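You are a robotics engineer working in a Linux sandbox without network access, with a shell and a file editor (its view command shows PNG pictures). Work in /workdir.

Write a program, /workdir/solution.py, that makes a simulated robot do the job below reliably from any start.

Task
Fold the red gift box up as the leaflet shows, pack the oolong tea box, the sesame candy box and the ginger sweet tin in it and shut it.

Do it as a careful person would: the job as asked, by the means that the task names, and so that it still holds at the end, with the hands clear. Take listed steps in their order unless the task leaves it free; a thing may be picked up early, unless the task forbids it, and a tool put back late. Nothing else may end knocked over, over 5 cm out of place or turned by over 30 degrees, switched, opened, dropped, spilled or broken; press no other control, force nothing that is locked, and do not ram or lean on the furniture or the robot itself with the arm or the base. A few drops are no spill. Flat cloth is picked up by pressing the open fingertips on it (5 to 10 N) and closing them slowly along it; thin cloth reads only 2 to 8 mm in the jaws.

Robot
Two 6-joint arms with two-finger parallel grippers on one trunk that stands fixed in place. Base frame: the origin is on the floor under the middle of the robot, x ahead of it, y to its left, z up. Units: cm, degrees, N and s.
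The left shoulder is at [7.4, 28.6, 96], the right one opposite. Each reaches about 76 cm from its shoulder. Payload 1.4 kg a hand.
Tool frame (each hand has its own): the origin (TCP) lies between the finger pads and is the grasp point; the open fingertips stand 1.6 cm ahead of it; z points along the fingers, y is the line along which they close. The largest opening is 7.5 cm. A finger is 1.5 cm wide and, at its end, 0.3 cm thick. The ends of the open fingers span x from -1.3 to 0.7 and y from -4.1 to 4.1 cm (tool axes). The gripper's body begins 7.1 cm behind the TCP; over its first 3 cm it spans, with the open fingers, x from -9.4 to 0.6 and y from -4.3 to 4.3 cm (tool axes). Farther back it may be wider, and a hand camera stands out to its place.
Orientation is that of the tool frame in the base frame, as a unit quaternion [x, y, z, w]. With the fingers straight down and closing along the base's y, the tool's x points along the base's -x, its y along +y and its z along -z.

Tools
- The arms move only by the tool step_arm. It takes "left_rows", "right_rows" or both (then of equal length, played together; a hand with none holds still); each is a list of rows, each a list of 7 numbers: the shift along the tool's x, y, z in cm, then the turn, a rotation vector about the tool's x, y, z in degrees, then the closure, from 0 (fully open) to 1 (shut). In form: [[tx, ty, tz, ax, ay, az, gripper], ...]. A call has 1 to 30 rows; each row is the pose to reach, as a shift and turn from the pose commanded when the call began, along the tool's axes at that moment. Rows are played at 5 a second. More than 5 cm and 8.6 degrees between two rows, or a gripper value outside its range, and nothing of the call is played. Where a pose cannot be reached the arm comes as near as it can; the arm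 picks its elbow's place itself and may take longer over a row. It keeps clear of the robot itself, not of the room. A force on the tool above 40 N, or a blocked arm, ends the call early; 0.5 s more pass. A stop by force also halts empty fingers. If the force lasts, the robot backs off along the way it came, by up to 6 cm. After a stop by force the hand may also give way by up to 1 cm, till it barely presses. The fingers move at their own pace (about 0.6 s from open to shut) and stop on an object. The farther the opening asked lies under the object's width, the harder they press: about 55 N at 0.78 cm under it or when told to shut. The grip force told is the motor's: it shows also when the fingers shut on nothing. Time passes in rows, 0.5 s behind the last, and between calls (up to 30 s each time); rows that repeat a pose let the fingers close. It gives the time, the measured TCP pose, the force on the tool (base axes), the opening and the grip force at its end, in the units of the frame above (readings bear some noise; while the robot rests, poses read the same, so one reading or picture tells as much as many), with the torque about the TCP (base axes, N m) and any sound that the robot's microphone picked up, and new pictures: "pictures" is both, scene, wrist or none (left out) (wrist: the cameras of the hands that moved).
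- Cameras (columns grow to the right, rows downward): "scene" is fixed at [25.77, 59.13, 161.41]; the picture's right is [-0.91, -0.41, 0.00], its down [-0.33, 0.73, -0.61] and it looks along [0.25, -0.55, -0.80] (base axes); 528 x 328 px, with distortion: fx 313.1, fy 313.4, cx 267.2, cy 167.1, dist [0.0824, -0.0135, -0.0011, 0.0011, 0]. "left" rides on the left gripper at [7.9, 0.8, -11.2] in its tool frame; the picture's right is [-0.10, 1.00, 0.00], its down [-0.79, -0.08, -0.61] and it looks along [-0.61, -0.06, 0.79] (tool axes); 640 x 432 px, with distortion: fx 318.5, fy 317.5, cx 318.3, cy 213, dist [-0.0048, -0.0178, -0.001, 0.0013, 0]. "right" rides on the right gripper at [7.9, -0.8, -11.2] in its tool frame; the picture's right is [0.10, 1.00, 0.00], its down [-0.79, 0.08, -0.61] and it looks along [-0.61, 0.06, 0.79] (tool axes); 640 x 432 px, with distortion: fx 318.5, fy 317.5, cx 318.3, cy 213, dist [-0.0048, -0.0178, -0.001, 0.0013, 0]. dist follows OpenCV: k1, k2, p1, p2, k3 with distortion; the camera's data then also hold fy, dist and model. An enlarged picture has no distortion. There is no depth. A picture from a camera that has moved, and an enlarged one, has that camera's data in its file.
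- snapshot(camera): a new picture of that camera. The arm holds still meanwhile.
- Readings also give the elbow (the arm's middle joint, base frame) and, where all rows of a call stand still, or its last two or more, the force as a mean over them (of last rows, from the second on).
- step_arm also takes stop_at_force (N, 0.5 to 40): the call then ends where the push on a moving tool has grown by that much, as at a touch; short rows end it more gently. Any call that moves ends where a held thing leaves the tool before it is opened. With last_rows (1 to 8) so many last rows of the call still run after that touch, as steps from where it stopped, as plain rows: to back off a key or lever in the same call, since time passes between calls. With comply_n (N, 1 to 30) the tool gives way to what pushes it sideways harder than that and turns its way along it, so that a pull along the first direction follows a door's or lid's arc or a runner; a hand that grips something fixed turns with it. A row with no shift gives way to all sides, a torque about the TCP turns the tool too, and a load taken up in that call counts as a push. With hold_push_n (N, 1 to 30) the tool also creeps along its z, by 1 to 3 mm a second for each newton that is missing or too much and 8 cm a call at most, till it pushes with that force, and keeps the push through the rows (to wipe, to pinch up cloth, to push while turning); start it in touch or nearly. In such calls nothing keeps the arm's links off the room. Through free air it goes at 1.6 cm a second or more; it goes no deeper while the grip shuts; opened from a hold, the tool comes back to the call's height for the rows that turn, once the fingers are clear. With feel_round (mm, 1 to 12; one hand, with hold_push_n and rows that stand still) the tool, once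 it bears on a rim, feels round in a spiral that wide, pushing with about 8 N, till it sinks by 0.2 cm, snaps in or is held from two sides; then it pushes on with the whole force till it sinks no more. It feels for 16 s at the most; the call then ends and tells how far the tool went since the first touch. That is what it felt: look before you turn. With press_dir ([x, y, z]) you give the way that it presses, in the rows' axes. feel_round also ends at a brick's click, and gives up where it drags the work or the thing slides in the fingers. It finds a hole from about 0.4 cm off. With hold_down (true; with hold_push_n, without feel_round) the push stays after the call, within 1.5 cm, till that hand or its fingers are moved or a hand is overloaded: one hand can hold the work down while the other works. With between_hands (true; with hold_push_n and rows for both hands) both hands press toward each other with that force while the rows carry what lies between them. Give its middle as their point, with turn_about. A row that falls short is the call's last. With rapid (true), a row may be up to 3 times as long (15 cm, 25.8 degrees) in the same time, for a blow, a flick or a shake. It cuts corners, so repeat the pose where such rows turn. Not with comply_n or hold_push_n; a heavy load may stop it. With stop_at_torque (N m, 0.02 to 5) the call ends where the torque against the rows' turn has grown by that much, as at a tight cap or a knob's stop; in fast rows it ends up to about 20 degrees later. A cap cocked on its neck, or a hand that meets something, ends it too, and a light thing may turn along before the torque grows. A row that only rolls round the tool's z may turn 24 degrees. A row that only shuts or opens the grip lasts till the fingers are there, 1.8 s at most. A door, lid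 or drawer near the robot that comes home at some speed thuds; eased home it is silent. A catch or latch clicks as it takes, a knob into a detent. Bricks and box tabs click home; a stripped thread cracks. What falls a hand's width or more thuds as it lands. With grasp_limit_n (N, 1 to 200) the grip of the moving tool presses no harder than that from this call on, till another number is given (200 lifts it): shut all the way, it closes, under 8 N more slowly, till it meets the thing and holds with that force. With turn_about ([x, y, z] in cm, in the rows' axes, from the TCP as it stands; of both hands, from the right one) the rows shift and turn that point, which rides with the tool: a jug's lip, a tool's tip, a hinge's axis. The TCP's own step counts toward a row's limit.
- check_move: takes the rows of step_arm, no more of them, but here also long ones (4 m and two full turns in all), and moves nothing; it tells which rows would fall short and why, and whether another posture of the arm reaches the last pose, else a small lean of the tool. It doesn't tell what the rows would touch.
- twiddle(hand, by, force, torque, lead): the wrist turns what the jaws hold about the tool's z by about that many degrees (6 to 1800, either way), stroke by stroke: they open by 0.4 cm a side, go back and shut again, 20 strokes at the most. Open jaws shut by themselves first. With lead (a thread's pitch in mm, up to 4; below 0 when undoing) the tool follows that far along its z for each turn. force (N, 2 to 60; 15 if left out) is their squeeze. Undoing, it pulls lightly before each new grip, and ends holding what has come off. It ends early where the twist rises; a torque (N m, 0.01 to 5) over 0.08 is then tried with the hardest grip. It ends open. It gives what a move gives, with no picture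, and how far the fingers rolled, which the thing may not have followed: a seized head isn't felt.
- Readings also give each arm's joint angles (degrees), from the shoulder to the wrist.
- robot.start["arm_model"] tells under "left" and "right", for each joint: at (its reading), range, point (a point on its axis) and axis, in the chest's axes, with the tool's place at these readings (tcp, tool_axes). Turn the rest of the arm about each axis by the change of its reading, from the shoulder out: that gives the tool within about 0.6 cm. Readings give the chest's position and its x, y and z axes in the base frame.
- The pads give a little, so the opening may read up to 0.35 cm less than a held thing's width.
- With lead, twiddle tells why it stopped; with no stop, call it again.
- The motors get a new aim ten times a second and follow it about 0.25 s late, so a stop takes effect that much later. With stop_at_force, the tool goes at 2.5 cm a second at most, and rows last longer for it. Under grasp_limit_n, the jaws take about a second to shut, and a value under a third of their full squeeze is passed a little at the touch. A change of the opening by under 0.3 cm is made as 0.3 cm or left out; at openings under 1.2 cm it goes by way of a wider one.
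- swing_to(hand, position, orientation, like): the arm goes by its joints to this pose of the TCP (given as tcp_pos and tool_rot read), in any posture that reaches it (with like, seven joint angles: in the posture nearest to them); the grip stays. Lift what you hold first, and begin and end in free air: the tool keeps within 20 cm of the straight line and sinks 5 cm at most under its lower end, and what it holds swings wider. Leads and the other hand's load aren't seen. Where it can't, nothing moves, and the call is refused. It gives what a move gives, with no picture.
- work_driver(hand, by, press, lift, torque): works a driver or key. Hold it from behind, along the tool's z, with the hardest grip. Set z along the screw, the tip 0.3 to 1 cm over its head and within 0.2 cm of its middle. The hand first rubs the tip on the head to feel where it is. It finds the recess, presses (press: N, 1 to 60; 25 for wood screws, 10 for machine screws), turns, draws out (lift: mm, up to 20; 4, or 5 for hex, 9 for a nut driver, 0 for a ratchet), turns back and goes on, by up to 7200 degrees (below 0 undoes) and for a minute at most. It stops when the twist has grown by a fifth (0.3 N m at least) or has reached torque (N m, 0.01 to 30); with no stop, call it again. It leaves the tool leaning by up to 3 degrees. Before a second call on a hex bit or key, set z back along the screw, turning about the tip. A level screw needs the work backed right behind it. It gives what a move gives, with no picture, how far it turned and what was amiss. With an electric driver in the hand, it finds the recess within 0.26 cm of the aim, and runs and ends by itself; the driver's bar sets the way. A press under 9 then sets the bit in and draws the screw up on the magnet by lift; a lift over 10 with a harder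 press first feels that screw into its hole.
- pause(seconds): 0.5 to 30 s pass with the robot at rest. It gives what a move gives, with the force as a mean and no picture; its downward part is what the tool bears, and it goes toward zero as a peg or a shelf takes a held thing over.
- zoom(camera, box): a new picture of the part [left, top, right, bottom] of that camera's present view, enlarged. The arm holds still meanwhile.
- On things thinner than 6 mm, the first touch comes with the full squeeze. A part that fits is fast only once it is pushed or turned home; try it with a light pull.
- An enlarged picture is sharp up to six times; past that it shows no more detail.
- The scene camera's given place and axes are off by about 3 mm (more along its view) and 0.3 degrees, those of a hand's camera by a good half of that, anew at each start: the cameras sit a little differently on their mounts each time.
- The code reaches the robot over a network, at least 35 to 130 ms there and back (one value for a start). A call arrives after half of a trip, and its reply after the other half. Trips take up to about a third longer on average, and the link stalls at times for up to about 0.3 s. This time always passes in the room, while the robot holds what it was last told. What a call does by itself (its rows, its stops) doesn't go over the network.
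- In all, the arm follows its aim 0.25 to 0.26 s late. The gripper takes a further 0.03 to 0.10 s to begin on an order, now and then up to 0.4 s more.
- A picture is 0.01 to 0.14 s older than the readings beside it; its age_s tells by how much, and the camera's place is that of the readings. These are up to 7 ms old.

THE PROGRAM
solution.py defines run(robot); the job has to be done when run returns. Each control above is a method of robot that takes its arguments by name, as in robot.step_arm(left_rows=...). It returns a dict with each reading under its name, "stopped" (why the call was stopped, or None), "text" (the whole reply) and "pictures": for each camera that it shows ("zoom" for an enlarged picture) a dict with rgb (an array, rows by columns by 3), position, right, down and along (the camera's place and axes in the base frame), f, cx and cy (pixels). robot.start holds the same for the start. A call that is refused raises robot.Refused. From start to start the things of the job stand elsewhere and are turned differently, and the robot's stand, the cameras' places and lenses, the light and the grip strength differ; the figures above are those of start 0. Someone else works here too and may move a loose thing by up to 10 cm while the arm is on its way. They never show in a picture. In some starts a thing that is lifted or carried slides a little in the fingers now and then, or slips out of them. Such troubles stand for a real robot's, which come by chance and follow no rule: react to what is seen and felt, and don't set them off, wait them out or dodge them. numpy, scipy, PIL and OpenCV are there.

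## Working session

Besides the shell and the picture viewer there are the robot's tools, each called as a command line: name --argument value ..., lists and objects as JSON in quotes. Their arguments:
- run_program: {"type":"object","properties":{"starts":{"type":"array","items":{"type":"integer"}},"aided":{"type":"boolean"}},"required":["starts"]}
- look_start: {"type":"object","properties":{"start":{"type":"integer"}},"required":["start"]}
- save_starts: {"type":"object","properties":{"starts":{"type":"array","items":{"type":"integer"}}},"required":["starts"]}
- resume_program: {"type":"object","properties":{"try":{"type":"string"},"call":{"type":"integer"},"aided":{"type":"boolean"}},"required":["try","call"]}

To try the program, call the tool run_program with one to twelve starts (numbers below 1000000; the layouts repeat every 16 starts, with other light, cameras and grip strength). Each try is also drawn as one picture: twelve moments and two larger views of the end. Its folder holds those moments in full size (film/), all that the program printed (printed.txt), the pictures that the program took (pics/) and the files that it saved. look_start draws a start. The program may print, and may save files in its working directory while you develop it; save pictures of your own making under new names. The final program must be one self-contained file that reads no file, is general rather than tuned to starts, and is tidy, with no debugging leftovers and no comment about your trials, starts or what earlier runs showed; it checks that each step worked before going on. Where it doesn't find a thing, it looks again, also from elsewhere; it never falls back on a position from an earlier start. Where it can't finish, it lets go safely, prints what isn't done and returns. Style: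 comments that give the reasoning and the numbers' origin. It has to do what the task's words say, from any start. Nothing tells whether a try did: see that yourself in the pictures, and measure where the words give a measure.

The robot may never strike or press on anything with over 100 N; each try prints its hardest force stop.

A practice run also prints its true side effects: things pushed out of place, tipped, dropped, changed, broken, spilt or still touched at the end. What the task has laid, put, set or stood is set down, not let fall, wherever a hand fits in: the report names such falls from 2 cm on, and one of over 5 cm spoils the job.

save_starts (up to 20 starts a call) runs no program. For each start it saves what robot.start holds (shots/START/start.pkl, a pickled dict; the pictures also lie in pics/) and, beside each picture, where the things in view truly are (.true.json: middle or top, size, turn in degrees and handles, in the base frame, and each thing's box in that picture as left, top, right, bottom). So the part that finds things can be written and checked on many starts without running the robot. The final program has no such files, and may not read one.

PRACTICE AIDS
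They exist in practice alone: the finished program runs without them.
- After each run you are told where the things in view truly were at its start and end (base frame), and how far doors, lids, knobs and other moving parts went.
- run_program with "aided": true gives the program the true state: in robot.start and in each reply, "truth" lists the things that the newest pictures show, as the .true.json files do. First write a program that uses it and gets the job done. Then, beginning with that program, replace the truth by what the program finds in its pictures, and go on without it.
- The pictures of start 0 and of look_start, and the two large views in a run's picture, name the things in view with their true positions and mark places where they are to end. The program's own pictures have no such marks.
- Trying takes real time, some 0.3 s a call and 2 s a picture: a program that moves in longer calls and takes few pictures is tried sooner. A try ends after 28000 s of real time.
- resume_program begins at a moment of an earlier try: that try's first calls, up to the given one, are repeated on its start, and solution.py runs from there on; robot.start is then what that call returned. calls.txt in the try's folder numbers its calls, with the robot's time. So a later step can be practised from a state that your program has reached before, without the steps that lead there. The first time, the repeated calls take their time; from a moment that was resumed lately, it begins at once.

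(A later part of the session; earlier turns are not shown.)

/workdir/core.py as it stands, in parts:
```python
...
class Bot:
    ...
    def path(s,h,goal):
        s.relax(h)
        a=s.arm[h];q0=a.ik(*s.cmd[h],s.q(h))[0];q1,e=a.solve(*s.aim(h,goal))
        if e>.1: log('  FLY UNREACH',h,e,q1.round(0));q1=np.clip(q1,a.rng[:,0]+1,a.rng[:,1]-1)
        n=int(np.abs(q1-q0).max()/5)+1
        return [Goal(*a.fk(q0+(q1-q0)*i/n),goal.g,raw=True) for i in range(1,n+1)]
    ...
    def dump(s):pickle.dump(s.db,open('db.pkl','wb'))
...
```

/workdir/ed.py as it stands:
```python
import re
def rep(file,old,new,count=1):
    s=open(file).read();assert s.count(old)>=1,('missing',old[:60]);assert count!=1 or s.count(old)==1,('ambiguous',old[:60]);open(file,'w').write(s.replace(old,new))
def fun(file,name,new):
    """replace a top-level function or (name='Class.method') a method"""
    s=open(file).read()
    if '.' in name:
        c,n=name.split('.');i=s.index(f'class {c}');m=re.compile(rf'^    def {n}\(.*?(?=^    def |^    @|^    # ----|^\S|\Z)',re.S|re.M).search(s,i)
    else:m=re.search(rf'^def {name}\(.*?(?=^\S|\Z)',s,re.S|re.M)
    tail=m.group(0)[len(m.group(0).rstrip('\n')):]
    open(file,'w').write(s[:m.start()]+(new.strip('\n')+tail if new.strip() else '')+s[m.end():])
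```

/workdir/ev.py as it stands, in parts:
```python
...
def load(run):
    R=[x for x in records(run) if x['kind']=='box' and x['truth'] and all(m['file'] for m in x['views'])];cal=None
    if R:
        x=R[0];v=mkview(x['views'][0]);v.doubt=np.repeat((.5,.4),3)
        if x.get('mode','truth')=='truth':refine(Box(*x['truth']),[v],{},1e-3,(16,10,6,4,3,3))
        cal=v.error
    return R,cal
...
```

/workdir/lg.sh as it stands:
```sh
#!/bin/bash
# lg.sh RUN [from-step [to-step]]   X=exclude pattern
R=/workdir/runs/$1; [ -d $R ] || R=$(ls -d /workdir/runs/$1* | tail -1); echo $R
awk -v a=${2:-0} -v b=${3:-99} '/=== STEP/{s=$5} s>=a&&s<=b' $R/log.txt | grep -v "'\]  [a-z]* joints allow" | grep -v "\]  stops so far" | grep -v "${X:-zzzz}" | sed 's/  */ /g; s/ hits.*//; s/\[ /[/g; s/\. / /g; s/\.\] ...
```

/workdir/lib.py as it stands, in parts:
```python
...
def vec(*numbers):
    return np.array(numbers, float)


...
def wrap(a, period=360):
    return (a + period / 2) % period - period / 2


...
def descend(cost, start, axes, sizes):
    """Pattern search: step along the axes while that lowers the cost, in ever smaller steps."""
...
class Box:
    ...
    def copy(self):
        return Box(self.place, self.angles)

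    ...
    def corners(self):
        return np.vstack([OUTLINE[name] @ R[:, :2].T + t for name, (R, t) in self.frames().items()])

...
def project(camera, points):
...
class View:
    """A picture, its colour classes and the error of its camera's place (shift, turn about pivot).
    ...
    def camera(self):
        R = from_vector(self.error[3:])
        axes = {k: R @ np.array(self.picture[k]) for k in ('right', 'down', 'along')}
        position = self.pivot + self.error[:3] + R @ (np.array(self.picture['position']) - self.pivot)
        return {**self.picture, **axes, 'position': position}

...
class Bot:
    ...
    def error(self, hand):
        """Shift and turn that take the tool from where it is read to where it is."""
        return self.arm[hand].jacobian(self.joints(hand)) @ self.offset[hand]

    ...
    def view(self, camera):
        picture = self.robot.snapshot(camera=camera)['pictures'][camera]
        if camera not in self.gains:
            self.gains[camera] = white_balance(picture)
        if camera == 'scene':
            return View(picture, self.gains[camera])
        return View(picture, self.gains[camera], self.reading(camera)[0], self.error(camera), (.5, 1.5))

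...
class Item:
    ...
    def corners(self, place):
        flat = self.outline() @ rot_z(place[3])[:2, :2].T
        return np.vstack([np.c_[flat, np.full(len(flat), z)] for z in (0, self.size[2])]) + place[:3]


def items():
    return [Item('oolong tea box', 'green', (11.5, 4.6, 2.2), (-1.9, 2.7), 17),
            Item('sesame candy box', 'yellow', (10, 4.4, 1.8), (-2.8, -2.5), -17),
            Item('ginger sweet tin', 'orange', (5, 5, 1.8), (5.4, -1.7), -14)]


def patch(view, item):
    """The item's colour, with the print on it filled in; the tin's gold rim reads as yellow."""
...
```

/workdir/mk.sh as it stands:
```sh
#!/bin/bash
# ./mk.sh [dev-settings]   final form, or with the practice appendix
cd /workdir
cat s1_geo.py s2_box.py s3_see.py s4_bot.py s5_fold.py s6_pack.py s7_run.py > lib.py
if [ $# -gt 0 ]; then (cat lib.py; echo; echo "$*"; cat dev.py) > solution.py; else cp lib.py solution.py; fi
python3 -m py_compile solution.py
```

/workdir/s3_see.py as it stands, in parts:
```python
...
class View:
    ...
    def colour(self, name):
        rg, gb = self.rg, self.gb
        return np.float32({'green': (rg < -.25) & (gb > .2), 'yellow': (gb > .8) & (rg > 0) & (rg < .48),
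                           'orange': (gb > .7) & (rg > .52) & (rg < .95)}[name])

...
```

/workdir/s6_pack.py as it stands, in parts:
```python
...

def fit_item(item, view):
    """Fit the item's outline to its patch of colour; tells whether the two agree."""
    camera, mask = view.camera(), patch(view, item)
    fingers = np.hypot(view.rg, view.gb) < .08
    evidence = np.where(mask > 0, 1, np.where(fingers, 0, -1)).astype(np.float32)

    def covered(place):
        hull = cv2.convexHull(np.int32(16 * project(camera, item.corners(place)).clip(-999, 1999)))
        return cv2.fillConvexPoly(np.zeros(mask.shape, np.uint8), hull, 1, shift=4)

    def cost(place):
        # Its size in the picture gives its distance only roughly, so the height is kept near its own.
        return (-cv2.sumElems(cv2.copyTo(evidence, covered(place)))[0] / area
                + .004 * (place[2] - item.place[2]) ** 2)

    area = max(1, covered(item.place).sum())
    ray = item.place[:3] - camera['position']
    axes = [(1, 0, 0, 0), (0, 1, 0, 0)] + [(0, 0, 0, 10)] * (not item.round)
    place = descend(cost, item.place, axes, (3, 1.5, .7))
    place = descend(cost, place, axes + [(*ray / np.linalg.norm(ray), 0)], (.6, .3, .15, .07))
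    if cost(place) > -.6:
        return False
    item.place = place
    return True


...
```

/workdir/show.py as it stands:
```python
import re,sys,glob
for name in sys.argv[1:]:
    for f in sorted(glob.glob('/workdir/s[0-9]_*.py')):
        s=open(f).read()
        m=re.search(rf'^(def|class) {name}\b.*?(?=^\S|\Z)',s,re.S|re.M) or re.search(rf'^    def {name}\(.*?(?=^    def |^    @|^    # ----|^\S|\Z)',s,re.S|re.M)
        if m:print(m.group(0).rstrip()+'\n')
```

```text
truly, parts that move: red gift box front wall turns from 90 (shut) to 0 (open) degrees: 0 at the start, 0 to 141.3 on the way, 89.3 at the end; red gift box right front ear turns from 90 (shut) to 0 (open) degrees: -0 at the start, -13.1 to 157.8 on the way, 89.6 at the end; red gift box right outer wall turns from 90 (shut) to 0 (open) degrees: 0 at the start, 0 to 90.5 on the way, 89.6 at the end; red gift box left front ear turns from 90 (shut) to 0 (open) degrees: -0 at the start, -13.1 to 146.7 on the way, 89.6 at the end; red gift box right wall top turns from 90 (shut) to 0 (open) degrees: 0 at the start, -0.2 to 83.6 on the way, 82.1 at the end; red gift box right inner wall turns from 90 (shut) to 0 (open) degrees: 0 at the start, 0 to 136.8 on the way, 97.3 at the end; red gift box left outer wall turns from 90 (shut) to 0 (open) degrees: 0 at the start, -0.1 to 90.4 on the way, 89.6 at the end; red gift box back wall turns from 90 (shut) to 0 (open) degrees: -0 at the start, -0 to 152.1 on the way, 88.9 at the end
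Giving up: the ginger sweet tin is nowhere to be seen. Not done: pack the ginger sweet tin; fold the lid's left wing; fold the lid's right wing; shut the lid.

start 63: the program ran to its end; ended at 1034 s after 753 calls; force stops 4, the hardest at 41 N; side effects: none; picture: runs/084_start63/film.png
truly, at the start (base frame, cm): red gift box middle [48.7, 10.7, 74.1], turned 4.0 degrees; oolong tea box middle [50.7, -26.3, 75.5], turned 30.0 degrees; red gift box inside top [48.7, 11.1, 74.3], turned 4.0 degrees; sesame candy box middle [46.9, -19.7, 75.3], turned 30.0 degrees; ginger sweet tin middle [43.0, -12.9, 75.3], turned 30.0 degrees; gift tray middle [46.9, -19.7, 74.7], turned 30.0 degrees; red gift box left inner wall middle [27.6, 9.2, 74.1], turned to 0.0 degrees (shut 90.0, open 0.0); red gift box left wall top middle [31.3, 9.5, 74.1], turned to 0.0 degrees (shut 90.0, open 0.0); red gift box left outer wall middle [35.0, 9.7, 74.1], turned to 0.0 degrees (shut 90.0, open 0.0); red gift box left front ear middle [36.6, 0.1, 74.1], turned to -0.0 degrees (shut 90.0, open 0.0); red gift box left back ear middle [35.2, 19.4, 74.1], turned to 0.0 degrees (shut 90.0, open 0.0); red gift box front wall middle [49.4, 1.0, 74.1], turned to 0.0 degrees (shut 90.0, open 0.0); red gift box left lid wing middle [35.6, 29.3, 74.1], turned to 0.0 degrees (shut 90.0, open 0.0); red gift box back wall middle [48.0, 20.5, 74.1], turned to -0.0 degrees (shut 90.0, open 0.0); red gift box right front ear middle [62.3, 2.0, 74.1], turned to -0.0 degrees (shut 90.0, open 0.0); red gift box lid middle [47.3, 30.1, 74.1], turned to 0.0 degrees (shut 90.0, open 0.0)
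truly, at the end (base frame, cm): red gift box middle [44.8, 11.2, 74.1], turned -93.0 degrees; oolong tea box middle [50.7, -26.3, 75.5], turned 30.0 degrees; red gift box inside top [45.2, 11.2, 74.3], turned -93.0 degrees; sesame candy box middle [46.9, -19.7, 75.3], turned 30.0 degrees; ginger sweet tin middle [43.0, -12.9, 75.3], turned 30.0 degrees; red gift box left wall top middle [45.6, 25.7, 79.8], turned to 42.7 degrees (shut 90.0, open 0.0); red gift box left inner wall middle [45.4, 22.4, 80.8], turned to 74.0 degrees (shut 90.0, open 0.0); red gift box left front ear middle [41.9, 21.4, 77.4], turned to 89.3 degrees (shut 90.0, open 0.0); gift tray middle [46.9, -19.7, 74.7], turned 30.0 degrees; red gift box left outer wall middle [45.5, 23.7, 76.8], turned to 51.7 degrees (shut 90.0, open 0.0); red gift box left lid wing middle [53.8, 22.5, 87.0], turned to 0.2 degrees (shut 90.0, open 0.0); red gift box left back ear middle [48.9, 21.1, 77.4], turned to 89.2 degrees (shut 90.0, open 0.0); red gift box front wall middle [38.4, 11.6, 77.5], turned to 89.9 degrees (shut 90.0, open 0.0); red gift box right lid wing middle [52.6, -0.9, 87.0], turned to 0.1 degrees (shut 90.0, open 0.0); red gift box right wall top middle [44.3, 1.2, 81.0], turned to 78.7 degrees (shut 90.0, open 0.0); red gift box lid middle [53.2, 10.8, 86.9], turned to -17.9 degrees (shut 90.0, open 0.0)
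truly, parts that move: red gift box left inner wall turns from 90 (shut) to 0 (open) degrees: 0 at the start, 0 to 132.2 on the way, 74 at the end; red gift box left wall top turns from 90 (shut) to 0 (open) degrees: 0 at the start, 0 to 75.9 on the way, 42.7 at the end; red gift box left outer wall turns from 90 (shut) to 0 (open) degrees: 0 at the start, 0 to 90.5 on the way, 51.7 at the end; red gift box left front ear turns from 90 (shut) to 0 (open) degrees: -0 at the start, -11.5 to 153.7 on the way, 89.3 at the end; red gift box left back ear turns from 90 (shut) to 0 (open) degrees: 0 at the start, -72.4 to 157.9 on the way, 89.2 at the end; red gift box front wall turns from 90 (shut) to 0 (open) degrees: 0 at the start, 0 to 140.5 on the way, 89.9 at the end; red gift box left lid wing turns from 90 (shut) to 0 (open) degrees: 0 at the start, 0 to 0.2 on the way, 0.2 at the end; red gift box back wall turns from 90 (shut) to 0 (open) degrees: -0 at the start, -0 to 160.5 on the way, 90 at the end
Giving up: the tabs of the left wall do not click in. Not done: lock the side wall on the left; fold the lid's tuck flap; set the box ready for packing; pack the oolong tea box; pack the sesame candy box; pack the ginger sweet tin; fold the lid's left wing; fold the lid's right wing; shut the lid.
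```

```bash
cd /workdir; for d in runs/084_*; do echo "$d $(grep -c MISS $d/log.txt) $(grep '=== STEP' $d/log.txt | tail -1 | cut -c1-60) $(grep -h 'FAILED\|Error' $d/log.txt | tail -1 | cut -c1-110) $(grep -h '=== END' $d/log.txt)"; done
```

```text
runs/084_start48 8  389  612.9 === STEP 5 end_ears left real 1064  522  731.2 FAILED Stuck('the left back ear does not stay folded')  529  749.7 === END real 1333
runs/084_start49 9  919 1330.2 === STEP 9 pack oolong tea box real 2294  951 1351.8 FAILED Stuck('the oolong tea box cannot be brought into the box')  956 1358.8 === END real 2330
runs/084_start50 1  485  767.5 === STEP 4 end_wall right real 1197  641  958.9 FAILED Stuck('the tabs of the right wall do not click in')  649  979.5 === END real 1609
runs/084_start51 4  659 1001.5 === STEP 9 pack oolong tea box real 1824  705 1084.6 FAILED Stuck('the oolong tea box cannot be brought into the box')  710 1094.7 === END real 1904
runs/084_start52 4  782 1186.6 === STEP 10 pack sesame candy box real 2026  820 1265.4 FAILED Stuck('the sesame candy box cannot be brought into the box')  825 1276.9 === END real 2093
runs/084_start53 5  800 1181.6 === STEP 10 pack sesame candy box real 2041  843 1248.7 FAILED Stuck('the sesame candy box is nowhere to be seen')  845 1251.7 === END real 2105
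runs/084_start54 6  606  918.8 === STEP 6 end_wall left real 1634  825 1145.7 FAILED Stuck('the tabs of the left wall do not click in')  833 1164.8 === END real 2196
runs/084_start55 5  870 1207.3 === STEP 9 pack oolong tea box real 2143  914 1266.4 FAILED Stuck('the oolong tea box is nowhere to be seen')  916 1269.2 === END real 2208
runs/084_start56 1  384  628.0 === STEP 4 end_wall right real 991  546  784.3 FAILED Stuck('the tabs of the right wall do not click in')  553  802.7 === END real 1357
runs/084_start58 9  716 1064.4 === STEP 9 pack oolong tea box real 1905  755 1122.5 FAILED Stuck('the oolong tea box is nowhere to be seen')  757 1125.7 === END real 1965
runs/084_start60 4  838 1268.4 === STEP 11 pack ginger sweet tin real 2158  881 1340.0 FAILED Stuck('the ginger sweet tin is nowhere to be seen')  883 1342.8 === END real 2227
runs/084_start63 5  517  788.2 === STEP 6 end_wall left real 1384  745 1016.1 FAILED Stuck('the tabs of the left wall do not click in')  753 1033.6 === END real 1904
```

```bash
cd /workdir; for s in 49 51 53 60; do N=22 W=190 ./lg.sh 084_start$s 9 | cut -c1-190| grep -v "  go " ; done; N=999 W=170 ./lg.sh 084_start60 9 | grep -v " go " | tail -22
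```

```text
/workdir/runs/084_start49
919  === STEP 9 pack oolong tea box real 2294
923  item pick:2241 oolong False [48 -25 74.4 18 ] moved [0 0 0 0] ([49.1, -23.4, 75.5], 18.0, 0)
927  item pick:2241 oolong False [49 -24 74.4 18 ] moved [0 0 0 0] ([49.1, -23.4, 75.5], 18.0, 0)
931  item pick:2241 oolong False [49 -24 74.4 18 ] moved [0 0 0 0] ([49.1, -23.4, 75.5], 18.0, 0)
935  item pick:2241 oolong False [49 -24 74.4 18 ] moved [0 0 0 0] ([49.1, -23.4, 75.5], 18.0, 0)
939  item pick:2241 oolong False [49 -24 74.4 18 ] moved [0 0 0 0] ([49.1, -23.4, 75.5], 18.0, 0)
943  item pick:2241 oolong False [49 -24 74.4 18 ] moved [0 0 0 0] ([49.1, -23.4, 75.5], 18.0, 0)
947  item pick:2241 oolong False [49 -24 74.4 18 ] moved [0 0 0 0] ([49.1, -23.4, 75.5], 18.0, 0)
951  item pick:2241 oolong False [49 -24 74.4 18 ] moved [0 0 0 0] ([49.1, -23.4, 75.5], 18.0, 0)
951  FAILED Stuck('the oolong tea box cannot be brought into the box')
/workdir/runs/084_start51
659  === STEP 9 pack oolong tea box real 1824
663  item pick:2241 oolong False [52 -8 74.4 48 ] moved [0 0 0 0] ([56.5, -9.6, 75.5], 102.0, 0)
668  item pick:2241 oolong True [55.3 -9.8 73.5 101.7] moved [0.3 1.2 -0.9 -6.3] ([56.5, -9.6, 75.5], 102.0, 0)
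670  item pick:2241 oolong False [55.3 -9.8 73.5 101.7] moved [0 0 0 0] ([56.5, -9.6, 75.5], 102.0, 0)
676  item pick:2241 oolong False [55 -10 74.4 102 ] moved [0 0 0 0] ([56.5, -9.6, 75.5], 102.0, 0)
680  item pick:2241 oolong False [55 -9 74.4 96 ] moved [0 0 0 0] ([56.5, -9.6, 75.5], 102.0, 0)
684  item pick:2241 oolong False [55 -8 74.4 108 ] moved [0 0 0 0] ([56.5, -9.6, 75.5], 102.0, 0)
688  item pick:2241 oolong False [55 -7 74.4 96 ] moved [0 0 0 0] ([56.5, -9.6, 75.5], 102.0, 0)
699  item pick:2241 oolong True [55 -8.9 73.8 105 ] moved [1 4.1 -0.6 -21 ] ([56.5, -9.6, 75.5], 102.0, 0)
705  item pick:2241 oolong False [56 -13 74.4 96 ] moved [0 0 0 0] ([56.5, -9.6, 75.5], 102.0, 0)
705  FAILED Stuck('the oolong tea box cannot be brought into the box')
/workdir/runs/084_start53
733  === STEP 9 pack oolong tea box real 1936
737  item pick:2241 oolong True [39.1 -38.2 74.3 5.8] moved [-1.9 -1.2 -0.1 5.8] ([40.5, -36.4, 75.5], 5.0, 0)
739  item pick:2241 oolong True [39.7 -38 74 5.8] moved [0.6 0.2 -0.3 0 ] ([40.5, -36.4, 75.5], 5.0, 0)
741  item pick:2241 oolong True [39.7 -37.9 74 5.8] moved [0.1 0.1 -0 0 ] ([40.5, -36.4, 75.5], 5.0, 0)
751  see set_down:2261 [40.6 10.6 -122.6] err [-0.1 -0 -0.7]
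751  learn set_down:2261 right
752  item set_down:2265 oolong False [40.7 12.9 84.7 -122.6] moved [0 0 0 0] ([40.0, 14.0, 86.2], 57.0, 4)
/workdir/runs/084_start60
776  === STEP 9 pack oolong tea box real 2052
780  item pick:2241 oolong True [65.6 -31.2 74.9 13.6] moved [1.6 -0.2 0.5 1.6] ([64.2, -31.4, 75.5], 14.0, 0)
782  item pick:2241 oolong True [66.6 -31.4 76.2 12.9] moved [1 -0.2 1.3 -0.7] ([64.2, -31.4, 75.5], 14.0, 0)
784  item pick:2241 oolong True [64 -31.4 74 13.6] moved [-2.6 0 -2.2 0.7] ([64.2, -31.4, 75.5], 14.0, 0)
794  see set_down:2261 [42.3 9.8 -106.9] err [-0.1 0 -0 ]
794  learn set_down:2261 right
795  item set_down:2265 oolong True [42.3 11.7 84.2 -106.9] moved [-0.2 0.1 0.1 0 ] ([42.3, 10.8, 85.7], 73.0, 4)
803  see set_down:2275 [42.3 9.8 -107 ] err [-0.1 0 -0.2]
804  item pack:2292 oolong True [46.9 12.8 71.9 -107.7] moved [1.4 1.9 -2.4 -0.7] ([45.8, 10.3, 75.4], 73.0, 0)
806  item pick:2241 oolong False [46.9 12.8 71.9 -107.7] moved [0 0 0 0] ([46.0, 10.3, 75.4], 72.0, 0)
808  === STEP 10 pack sesame candy box real 2100
814  item pick:2241 sesame True [62.6 -24.9 73.7 13.8] moved [0.6 -1.9 -0.7 1.8] ([62.5, -24.0, 75.3], 14.0, 0)
816  item pick:2241 sesame True [64.5 -27.9 73.7 7.5] moved [1.8 -3 0 -6.3] ([64.2, -26.5, 75.3], 15.0, 0)
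818  item pick:2241 sesame True [64.2 -27.8 73.7 8.9] moved [-0.2 0.1 -0 1.4] ([64.2, -26.5, 75.3], 15.0, 0)
828  see set_down:2261 [42.5 9.9 -107.6] err [-0.1 -0 -0.8]
829  item set_down:2265 sesame False [41.8 12.8 84.5 -107.6] moved [0 0 0 0] ([41.6, 12.0, 85.8], 76.0, 4)
837  see set_down:2275 [42.9 9.6 -106.3] err [-0.1 0.1 -1.5] tuckflap=56(45)
838  item pack:2292 sesame True [41 13.2 74.1 -105 ] moved [-0.3 0.1 -0.2 1.3] ([40.7, 12.4, 75.2], 75.0, 0)
838  === STEP 11 pack ginger sweet tin real 2158
846  item pick:2241 ginger True [61.5 -17.6 72.7 0 ] moved [2.5 0.4 -1.7 0 ] ([60.5, -16.4, 75.3], 14.0, 0)
848  item pick:2241 ginger True [61 -17.7 73 0 ] moved [-0.5 -0.1 0.3 0 ] ([60.5, -16.4, 75.3], 14.0, 0)
850  item pick:2241 ginger True [61.4 -17.9 73 0 ] moved [0.4 -0.2 -0 0 ] ([60.5, -16.4, 75.3], 14.0, 0)
859  see set_down:2261 [42.9 9.6 -106.1] err [-0.1 0.1 -1.2] tuckflap=57(45)
859  learn set_down:2261 right
860  item set_down:2265 ginger False [40.4 4.9 84.8 -106.1] moved [0 0 0 0] ([39.7, 3.0, 86.1], 118.0, 3)
868  see set_down:2275 [43 9.6 -106.9] err [-0.1 0.1 -1 ]
869  item pack:2292 ginger False [39.8 4.9 74.3 -106.9] moved [0 0 0 0] ([39.7, 3.8, 75.2], 116.0, 0)
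881  FAILED Stuck('the ginger sweet tin is nowhere to be seen')
883  === END real 2227
```

```bash
cd /workdir; cat > items.py <<'E'
import pickle,glob,sys,os,json,numpy as np,cv2
from PIL import Image
def recs(run):
    f=open(run+'/rec.pkl','rb');out=[]
    while 1:
        try:out.append(pickle.load(f))
        except EOFError:return out
_H={}
def pic(run,m,n):
    fs=sorted(glob.glob(run+'/pics/*.png'))
    for f in sorted(fs,key=lambda f:abs(int(os.path.basename(f).split('_')[0])-n)):
        if f not in _H:_H[f]=np.array(Image.open(f).convert('RGB'))
        a=_H[f]
        if a.shape==tuple(m['shape']) and int(a.sum(dtype=np.int64))==m['hash']:return a,f
    return None,None
if __name__=='__main__':
    out=[]
    for run in sorted(glob.glob('runs/08[4-9]_*')+glob.glob('runs/09*')):
        if not os.path.exists(run+'/rec.pkl'):continue
        for r in recs(run):
            if r['kind']=='item':
                a,f=pic(run,r['views'][0],r['n']);r['rgb']=a;r['file']=f;r['run']=run;out.append(r)
        _H.clear()
    pickle.dump(out,open('items.pkl','wb'));print(len(out),[ (i,r['run'][-2:],r['name'][:2],r['n']) for i,r in enumerate(out)])
E
ls runs/084_start60/pics | tail -5; sed -n 1,12p ev.py; python3 show.py View white_balance best_match descend
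```

```text
920_right.png
922_scene.json
922_scene.png
923_right.json
923_right.png
"""ev.py [-w where] RUNGLOB...: replay the recorded pictures through follow()"""
import sys,glob,os,time,pickle,collections
os.environ['OMP_NUM_THREADS']=os.environ['OPENBLAS_NUM_THREADS']='1'
from lib import *
from pic import records,mosaic
cv2.setNumThreads(1)
np.set_printoptions(precision=1,suppress=True,linewidth=200)
def short(k):return k.replace('left ','L').replace('right ','R').replace(' wall','').replace(' ','')
def mkview(m,cal=None):
    pic={k:v for k,v in m.items() if k not in('hash','shape','pivot','prior','doubt','gains','file')};pic['rgb']=cv2.imread(m['file'])[...,::-1].copy()
    v=View(pic,m['gains'],m['pivot'],m['prior'],m['doubt'][[0,3]])
    if cal is not None:v.error=cal.copy();v.prior=cal.copy()
class View:
    """A picture, its colour classes and the error of its camera's place (shift, turn about pivot).

    Classes go by the logarithms of red/green and green/blue, which shade leaves unchanged:
    wood reads (0.17, 0.3), the red card (0.9, 0.1) and the arms (0, 0).
    """

    def __init__(self, picture, gains, pivot=None, error=(0,) * 6, doubt=(1e-3, 1e-3)):
        self.picture, self.hits = picture, 0
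        self.pivot = np.array(picture['position'] if pivot is None else pivot, float)
        self.error, self.prior, self.doubt = np.array(error, float), np.array(error, float), np.repeat(doubt, 3)
        r, g, b = cv2.split((cv2.GaussianBlur(picture['rgb'].astype(np.float32), (0, 0), .6) + 4) * gains)
        self.rg, self.gb = np.log(r / g), np.log(g / b)
        self.red = np.float32((self.rg > .62) & (self.gb < .35 + .3 * (self.rg - .62)))
        self.pale = np.float32((self.rg < .5) & (self.gb > .16) & (g > 38))     # wood, or cut card
        self.wood = np.float32((np.abs(self.rg - .2) < .11) & (np.abs(self.gb - .36) < .13) & (g > 50))
        self.level = g - .42 * r        # about 0 on red card, however it is lit
        self.grey = np.float32(np.hypot(self.rg, self.gb) < .2)
        self.evidence = None

    def colour(self, name):
        rg, gb = self.rg, self.gb
        return np.float32({'green': (rg < -.25) & (gb > .2), 'yellow': (gb > .8) & (rg > 0) & (rg < .48),
                           'orange': (gb > .7) & (rg > .52) & (rg < .95)}[name])

    def from_above(self, image, height=0):
        return sample(image, map_pixels(self.camera(), height))

    def camera(self):
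        R = from_vector(self.error[3:])
        axes = {k: R @ np.array(self.picture[k]) for k in ('right', 'down', 'along')}
        position = self.pivot + self.error[:3] + R @ (np.array(self.picture['position']) - self.pivot)
        return {**self.picture, **axes, 'position': position}

    def painted(self, frames, names):
        """Where these panels are, in a picture a quarter as wide."""
        camera, mask = self.camera(), np.zeros(np.array(self.red.shape) // 4, np.uint8)
        rims = [RIM[name] @ frames[name][0][:, :2].T + frames[name][1] for name in names]
        points = np.vstack(rims)
        pixels = np.int32(4 * project(camera, points).clip(-3000, 3000) - 6)
        ahead, ends = (points - camera['position']) @ camera['along'] > 2, np.cumsum([len(rim) for rim in rims])
        for u, kept in zip(np.split(pixels, ends[:-1]), np.split(ahead, ends[:-1])):
            if kept.sum() > 2:
                cv2.fillConvexPoly(mask, u[kept], 1, shift=4)
        return mask

    def weigh(self, box):
        """Each quarter-size pixel's say on whether card is there, in square cm: red for, and other
        colours against, but for the arms, the lid's print and the things to pack, which hide card.
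        Beyond the table there is red furniture."""
        camera, (height, width) = self.camera(), np.array(self.red.shape) // 4
        bright = cv2.dilate(np.float32((self.gb > .65) | (self.rg < -.25)), np.ones((5, 5), np.uint8))
        red, cover = (cv2.resize(image[:4 * height, :4 * width], (width, height), interpolation=cv2.INTER_AREA)
                      for image in (self.red, np.maximum(self.grey, bright)))
        v, u = 4 * np.mgrid[:height, :width][..., None] + 1.5
        rays = camera['along'] + ((u - camera['cx']) * camera['right'] + (v - camera['cy']) * camera['down']) / camera['f']
        x, y, _ = (camera['position'] + rays * (TABLE - camera['position'][2]) / np.minimum(rays[..., 2:], -1e-3)).T
        on_table = ((x < 74) & (y > -49) & (y < 70) & (x > 10)).T
        area = (4 * np.linalg.norm(box.origin - camera['position']) / camera['f']) ** 2
        self.evidence = np.float32(area * (red * on_table - np.maximum(1 - red - cover, 0)))

def white_balance(picture):
    """The gains that give the table's wood the colour it has in neutral light."""
    colours = sample(picture['rgb'], map_pixels(picture)[35:68, 15:110]).reshape(-1, 3) + 4.
    r, g, b = colours.T
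    wood = colours[(r < 1.7 * g) & (g > 1.2 * b) & (g > 50)]
    return np.float32((159, 135, 100) / np.median(wood, 0)) if len(wood) > 50 else np.ones(3, np.float32)

def best_match(inside, around, polygons, turns):
    """The place (x, y, heading) on the map at which the polygons cover most of `inside` and a
    2 cm rim round them most of `around`, and that sum for each square cm of the polygons."""
    best = (None, -np.inf)
    for turn in turns:
        shape = np.zeros((320, 320), np.uint8)      # drawn four times finer than the map
        for polygon in polygons:
            cv2.fillConvexPoly(shape, np.int32(4 * (polygon @ rot_z(turn)[1::-1, :2].T) + 162), 1)
        shape, wider = (cv2.resize(np.float32(image), (80, 80), interpolation=cv2.INTER_AREA)
                        for image in (shape, cv2.dilate(shape, np.ones((17, 17), np.uint8))))
        score = sum(cv2.filter2D(np.float32(image), -1, kernel, borderType=cv2.BORDER_CONSTANT)
                    for image, kernel in ((inside, shape), (around, wider - shape)))
        score = score[15:70] / shape.sum()          # beyond x = 70 stands the leaflet
        i, j = np.unravel_index(score.argmax(), score.shape)
        if score[i, j] > best[1]:
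            best = vec(*MAP[15 + i, j], turn), score[i, j]
    return best

def descend(cost, start, axes, sizes):
    """Pattern search: step along the axes while that lowers the cost, in ever smaller steps."""
    best = np.array(start, float)
    least = cost(best)
    for size in sizes:
        while True:
            trials = [best + k * size * np.array(axis) for axis in axes for k in (1, -1)]
            costs = [cost(trial) for trial in trials]
            if min(costs) >= least:
                break
            least, best = min(costs), trials[np.argmin(costs)]
    return best
```

```bash
cd /workdir; python3 items.py; cat > iv.py <<'E'
from lib import *
import pickle,sys
R=pickle.load(open('items.pkl','rb'))
def mk(r):
    m=r['views'][0];pic={k:v for k,v in m.items() if k not in('hash','shape','pivot','prior','doubt','gains','file')};pic['rgb']=r['rgb']
    return View(pic,m['gains'],m['pivot'],m['prior'],m['doubt'][[0,3]])
def it(r):return [i for i in items() if i.name==r['name']][0]
def tp(r):
    t=r['truth'];return vec(*t['centre'][:2],t['centre'][2]-it(r).size[2]/2,t['yaw'])
def mos(ims,cols,w=480):
    ims=[cv2.resize(i,(w,w*432//640),interpolation=cv2.INTER_AREA) for i in ims];ims+=[ims[0]*0]*(-len(ims)%cols)
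    cv2.imwrite('v.png',np.vstack([np.hstack(ims[i:i+cols]) for i in range(0,len(ims),cols)])[...,::-1])
if __name__=='__main__':
    ims=[]
    for i in map(int,sys.argv[1:]):
        r=R[i];v=mk(r);im=r['rgb'].copy();item=it(r);m=patch(v,item)
        cv2.drawContours(im,cv2.findContours(np.uint8(m),cv2.RETR_EXTERNAL,cv2.CHAIN_APPROX_NONE)[0],-1,(255,0,255),1)
        cv2.polylines(im,[cv2.convexHull(np.int32(project(v.camera(),item.corners(tp(r))).clip(-999,1999)))],True,(0,255,255),1)
        cv2.putText(im,str(i),(5,25),0,.8,(255,255,255),2);ims.append(im)
    mos(ims,4)
E
python3 iv.py 0 8 10 17 20 21 22 27 31 33 36 45 50 53 58 61 2>&1 | tail -3
```

```text
74 [(0, '49', 'oo', 923), (1, '49', 'oo', 927), (2, '49', 'oo', 931), (3, '49', 'oo', 935), (4, '49', 'oo', 939), (5, '49', 'oo', 943), (6, '49', 'oo', 947), (7, '49', 'oo', 951), (8, '51', 'oo', 663), (9, '51', 'oo', 668), (10, '51', 'oo', 670), (11, '51', 'oo', 676), (12, '51', 'oo', 680), (13, '51', 'oo', 684), (14, '51', 'oo', 688), (15, '51', 'oo', 699), (16, '51', 'oo', 705), (17, '52', 'oo', 742), (18, '52', 'oo', 744), (19, '52', 'oo', 748), (20, '52', 'oo', 750), (21, '52', 'oo', 752), (22, '52', 'oo', 764), (23, '52', 'oo', 773), (24, '52', 'se', 786), (25, '52', 'se', 790), (26, '52', 'se', 795), (27, '52', 'se', 800), (28, '52', 'se', 805), (29, '52', 'se', 810), (30, '52', 'se', 815), (31, '52', 'se', 820), (32, '53', 'oo', 737), (33, '53', 'oo', 739), (34, '53', 'oo', 741), (35, '53', 'oo', 752), (36, '53', 'oo', 761), (37, '53', 'oo', 765), (38, '53', 'oo', 769), (39, '53', 'oo', 781), (40, '53', 'oo', 785), (41, '53', 'oo', 798), (42, '53', 'se', 807), (43, '53', 'se', 809), (44, '53', 'se', 811), (45, '53', 'se', 821), (46, '53', 'se', 830), (47, '55', 'oo', 874), (48, '55', 'oo', 876), (49, '55',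 'oo', 878), (50, '55', 'oo', 889), (51, '55', 'oo', 898), (52, '55', 'oo', 902), (53, '58', 'oo', 720), (54, '58', 'oo', 722), (55, '58', 'oo', 724), (56, '58', 'oo', 734), (57, '58', 'oo', 743), (58, '60', 'oo', 780), (59, '60', 'oo', 782), (60, '60', 'oo', 784), (61, '60', 'oo', 795), (62, '60', 'oo', 804), (63, '60', 'oo', 806), (64, '60', 'se', 814), (65, '60', 'se', 816), (66, '60', 'se', 818), (67, '60', 'se', 829), (68, '60', 'se', 838), (69, '60', 'gi', 846), (70, '60', 'gi', 848), (71, '60', 'gi', 850), (72, '60', 'gi', 860), (73, '60', 'gi', 869)]
```

View /workdir/v.png

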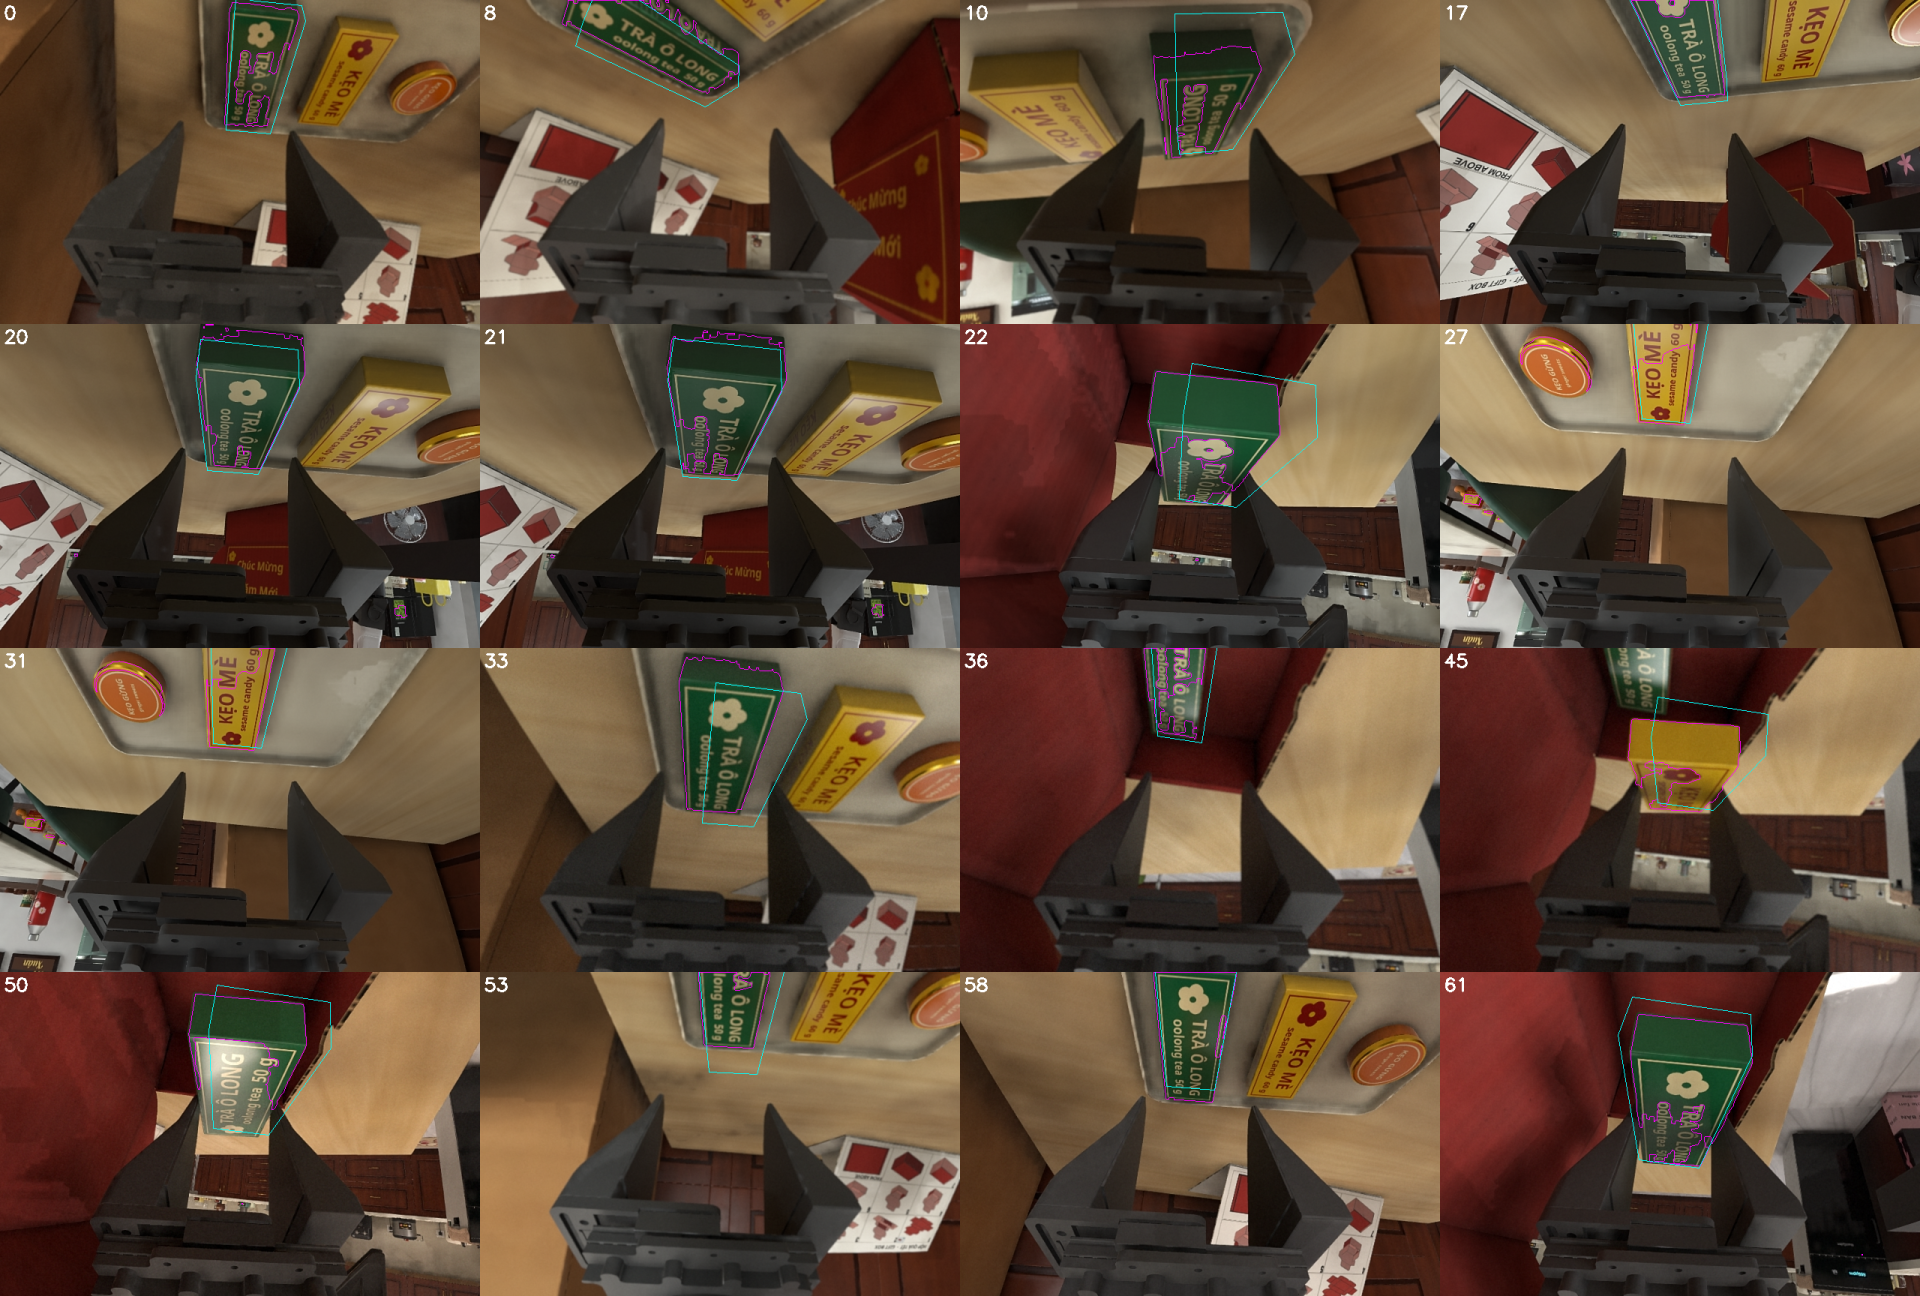

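```bash
cd /workdir; python3 - <<'E'
from ed import *
f='s6_pack.py'
fun(f,'patch','''def patch(view, item, expected):
    """The item's silhouette: the hull of its colour's blob near `expected`, which fills in print
    and glare. The tin's gold rim reads as yellow."""
    mask = cv2.morphologyEx(view.colour(item.colour), cv2.MORPH_OPEN, np.ones((3, 3), np.uint8))
    if item.round:
        mask = np.maximum(mask, view.colour('yellow') * cv2.dilate(mask, np.ones((15, 15), np.uint8)))
    count, labels = cv2.connectedComponents(np.uint8(cv2.morphologyEx(mask, cv2.MORPH_CLOSE, np.ones((5, 5)))))
    nearness = np.exp(-cv2.distanceTransform(1 - expected, cv2.DIST_L2, 3) / 60)
    weights = np.bincount(labels.ravel(), (mask * nearness).ravel(), count)[1:]
    inside = np.bincount(labels.ravel(), expected.ravel(), count) / np.bincount(labels.ravel(), None, count).clip(1)
    silhouette = np.zeros(mask.shape, np.uint8)
    if count > 1:
        blobs = [1 + weights.argmax(), *(1 + np.flatnonzero(inside[1:] > .8))]
        cv2.fillConvexPoly(silhouette, cv2.convexHull(cv2.findNonZero(np.uint8(np.isin(labels, blobs)))), 1)
    return silhouette
''')
fun(f,'fit_item','''def fit_item(item, view, height=True):
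    """Fit the item's outline to its silhouette; tells whether the two agree. With `height` its
    size in the picture gives its distance too, which makes up for the arm's own error."""
    camera = view.camera()

    def covered(place):
        hull = cv2.convexHull(np.int32(16 * project(camera, item.corners(place)).clip(-999, 1999)))
        return cv2.fillConvexPoly(np.zeros(view.red.shape, np.uint8), hull, 1, shift=4)

    def cost(place):
        """One less the overlap of the two, over their union."""
        outline = covered(place)
        both = cv2.countNonZero(cv2.bitwise_and(outline, mask))
        union = cv2.countNonZero(outline) + cv2.countNonZero(mask) - both
        return 1 - both / max(union, 1) + .004 * (place[2] - item.place[2]) ** 2

    place, ray = item.place.copy(), item.place[:3] - camera['position']
    level = [(1, 0, 0, 0), (0, 1, 0, 0)] + [(0, 0, 0, 10)] * (not item.round)
    deep = level + [(*ray / np.linalg.norm(ray), 0)] * height
    for axes, sizes in ((level, (3, 1.5, .7, .3)), (deep, (.6, .3, .15, .07))):
        mask = patch(view, item, covered(place))
        place = descend(cost, place, axes, sizes)
    if cost(place) > .4 or mask.sum() < 400:
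        return False
    item.place = place
    return True
''')
rep('s3_see.py',"'green': (rg < -.25) & (gb > .2), 'yellow': (gb > .8) & (rg > 0) & (rg < .48),","'green': (rg < -.2) & (gb > .1), 'yellow': (gb > .72) & (rg > 0) & (rg < .48),")
E
./mk.sh; cat > iv2.py <<'E'
from iv import *
np.set_printoptions(precision=1,suppress=True)
ims=[]
for i in map(int,sys.argv[1:]):
    r=R[i];v=mk(r);im=r['rgb'].copy();item=it(r);item.place=r['prior'].copy();ok=fit_item(item,v)
    ex=cv2.fillConvexPoly(np.zeros(v.red.shape,np.uint8),cv2.convexHull(np.int32(project(v.camera(),item.corners(item.place)).clip(-999,1999))),1)
    m=patch(v,item,ex);d=item.place-tp(r);d[3]=wrap(d[3],180)
    print(i,r['name'][:2],ok,d,'%.2f'%((m&ex).sum()/max(1,(m|ex).sum())),end=' | ')
    cv2.drawContours(im,cv2.findContours(np.uint8(m),cv2.RETR_EXTERNAL,cv2.CHAIN_APPROX_NONE)[0],-1,(255,0,255),1)
    cv2.polylines(im,[cv2.convexHull(np.int32(project(v.camera(),item.corners(item.place)).clip(-999,1999)))],True,(0,255,255),1)
    cv2.putText(im,str(i),(5,25),0,.8,(255,255,255),2);ims.append(im[:300,100:544])
if len(ims)<=20:mos(ims,5,380)
E
python3 iv2.py $(seq 0 73); python3 iv2.py 0 8 10 20 22 27 33 36 43 45 46 50 59 60 66 68 69 71 72 73 >/dev/null
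```

```text
0 oo True [-1.5 -1.2 -0.2 -3. ] 0.89 | 1 oo True [ 0.3 -0.4 -0.7  0. ] 0.97 | 2 oo True [ 0.1 -0.4 -0.6  0. ] 0.98 | 3 oo True [ 0.4 -0.4 -0.8  0. ] 0.94 | 4 oo True [ 0.4 -0.4 -0.9  0. ] 0.96 | 5 oo True [ 0.4 -0.4 -0.9  0. ] 0.95 | 6 oo True [ 0.2 -0.4 -0.7  0. ] 0.97 | 7 oo True [ 0.2 -0.4 -0.6  0. ] 0.97 | 8 oo True [-0.7 -1.3 -0.4 -2. ] 0.96 | 9 oo True [-1.3 -1.1 -0.2  0.5] 0.95 | 10 oo True [-0.7 -2.3 -0.5 -2.8] 0.92 | 11 oo True [-1.5  2.1 -0.4 -0.7] 0.86 | 12 oo True [-0.9 -1.  -0.3 -1.5] 0.97 | 13 oo True [-1.3  1.2 -0.2  0. ] 0.87 | 14 oo True [-0.8 -1.4  0.  -2. ] 0.98 | 15 oo True [-1.  -1.5 -0.5  2.7] 0.92 | 16 oo True [-0.5 -2.3 -0.1 -1.3] 0.96 | 17 oo True [ 0.4  0.  -0.8  0. ] 0.97 | 18 oo True [ 0.1 -0.5 -0.2  0. ] 0.99 | 19 oo True [ 0.2 -1.2 -0.2 -0.3] 0.98 | 20 oo True [ 0.1 -0.6 -0.4 -0.2] 0.98 | 21 oo True [ 0.1 -0.5 -0.3 -0.1] 0.97 | 22 oo True [ 1.3 -0.4 -0.  -0.1] 0.96 | 23 oo True [ 0.7 -0.4 -0.5  0.5] 0.95 | 24 se True [-0.3 -1.3 -0.7 -0.3] 0.92 | 25 se True [-0.6 -1.2 -0.6 -0.7] 0.81 | 26 se True [-0.  -0.5 -0.7  0.5] 0.96 | 27 se True [-0.4 -1.  -0.5 -1. ] 0.83 | 28 se True [-0.  -0.5 -0.6 -0.3] 0.97 | 29 se True [-0.4 -1.1 -0.6 -0.3] 0.93 | 30 se True [-0.  -0.5 -0.6  0.5] 0.96 | 31 se True [-0.5 -1.  -0.5 -0.3] 0.90 | 32 oo True [ 1.5 -1.5  0.1  1.5] 0.85 | 33 oo True [-1.1 -1.7 -0.2  0.1] 0.96 | 34 oo True [-1.  -1.6 -0.2  0.8] 0.96 | 35 oo True [ 0.5 -1.2 -0.3  1.1] 0.82 | 36 oo True [ 0.5 -0.8 -0.3  0.5] 0.95 | 37 oo True [ 1.6  0.8 -0.8  0. ] 0.96 | 38 oo True [ 1.2  0.2 -0.2  0.7] 0.90 | 39 oo True [ 1.3 -1.3 -0.9 -1. ] 0.83 | 40 oo True [ 1.2  0.4 -1.2  0. ] 0.96 | 41 oo True [ 0.9 -1.9 -0.9 -3. ] 0.86 | 42 se True [ 0.7 -1.3  0.4  0.8] 0.98 | 43 se True [ 0.6 -1.3  0.2  0.8] 0.98 | 44 se True [ 0.7 -1.2  0.1 -0.7] 0.96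 | 45 se True [ 1.1 -0.   0.6 -0.2] 0.92 | 46 se False [ 1.5 -0.2  0.   0.1] 0.30 | 47 oo True [-0.3 -0.5 -0.1  0.4] 0.97 | 48 oo True [ 0.1 -0.7 -0.2  0.4] 0.97 | 49 oo True [ 0.3 -0.7 -0.3  1.3] 0.97 | 50 oo True [ 1.3 -0.6  0.4 -6.6] 0.74 | 51 oo True [ 0.9 -0.7 -0.6 -0.5] 0.76 | 52 oo False [ 1.8  1.2 -0.7 15. ] 0.42 | 53 oo True [-1.9 -0.7 -1.6 -1. ] 0.98 | 54 oo True [-1.4 -0.5 -1.1 -1.7] 0.95 | 55 oo True [-1.6 -0.4 -0.9 -1.7] 0.96 | 56 oo True [ 2.  -1.8  0.  -1. ] 0.93 | 57 oo True [ 1.3 -1.3 -0.6 -1. ] 0.94 | 58 oo True [ 1.   0.1  0.7 -0.4] 0.98 | 59 oo True [ 2.2 -0.2  2.  -2.7] 0.93 | 60 oo True [-0.4 -0.1 -0.2 -0.4] 0.97 | 61 oo True [ 0.1  0.7 -0.3 -1.4] 0.95 | 62 oo True [ 0.4  0.8 -0.7 -1.5] 0.95 | 63 oo True [ 0.6  1.8 -1.4 -0.4] 0.90 | 64 se True [-0.3 -1.  -0.5 -1. ] 0.96 | 65 se True [ 0.2 -1.3 -0.8 -5.2] 0.93 | 66 se True [-0.1 -1.3 -0.7 -4.5] 0.93 | 67 se True [ 0.2  0.7 -0.3  0.1] 0.95 | 68 se True [ 0.4  0.8 -0.2 -0.3] 0.98 | 69 gi True [  1.1  -1.4  -2.2 -14. ] 0.90 | 70 gi True [  0.7  -1.4  -1.7 -14. ] 0.91 | 71 gi True [  0.8  -1.4  -1.4 -14. ] 0.93 | 72 gi True [  0.4   0.8  -0.7 -44.1] 0.76 | 73 gi False [  0.1   1.1   0.  -42.9] 0.16 | 
```

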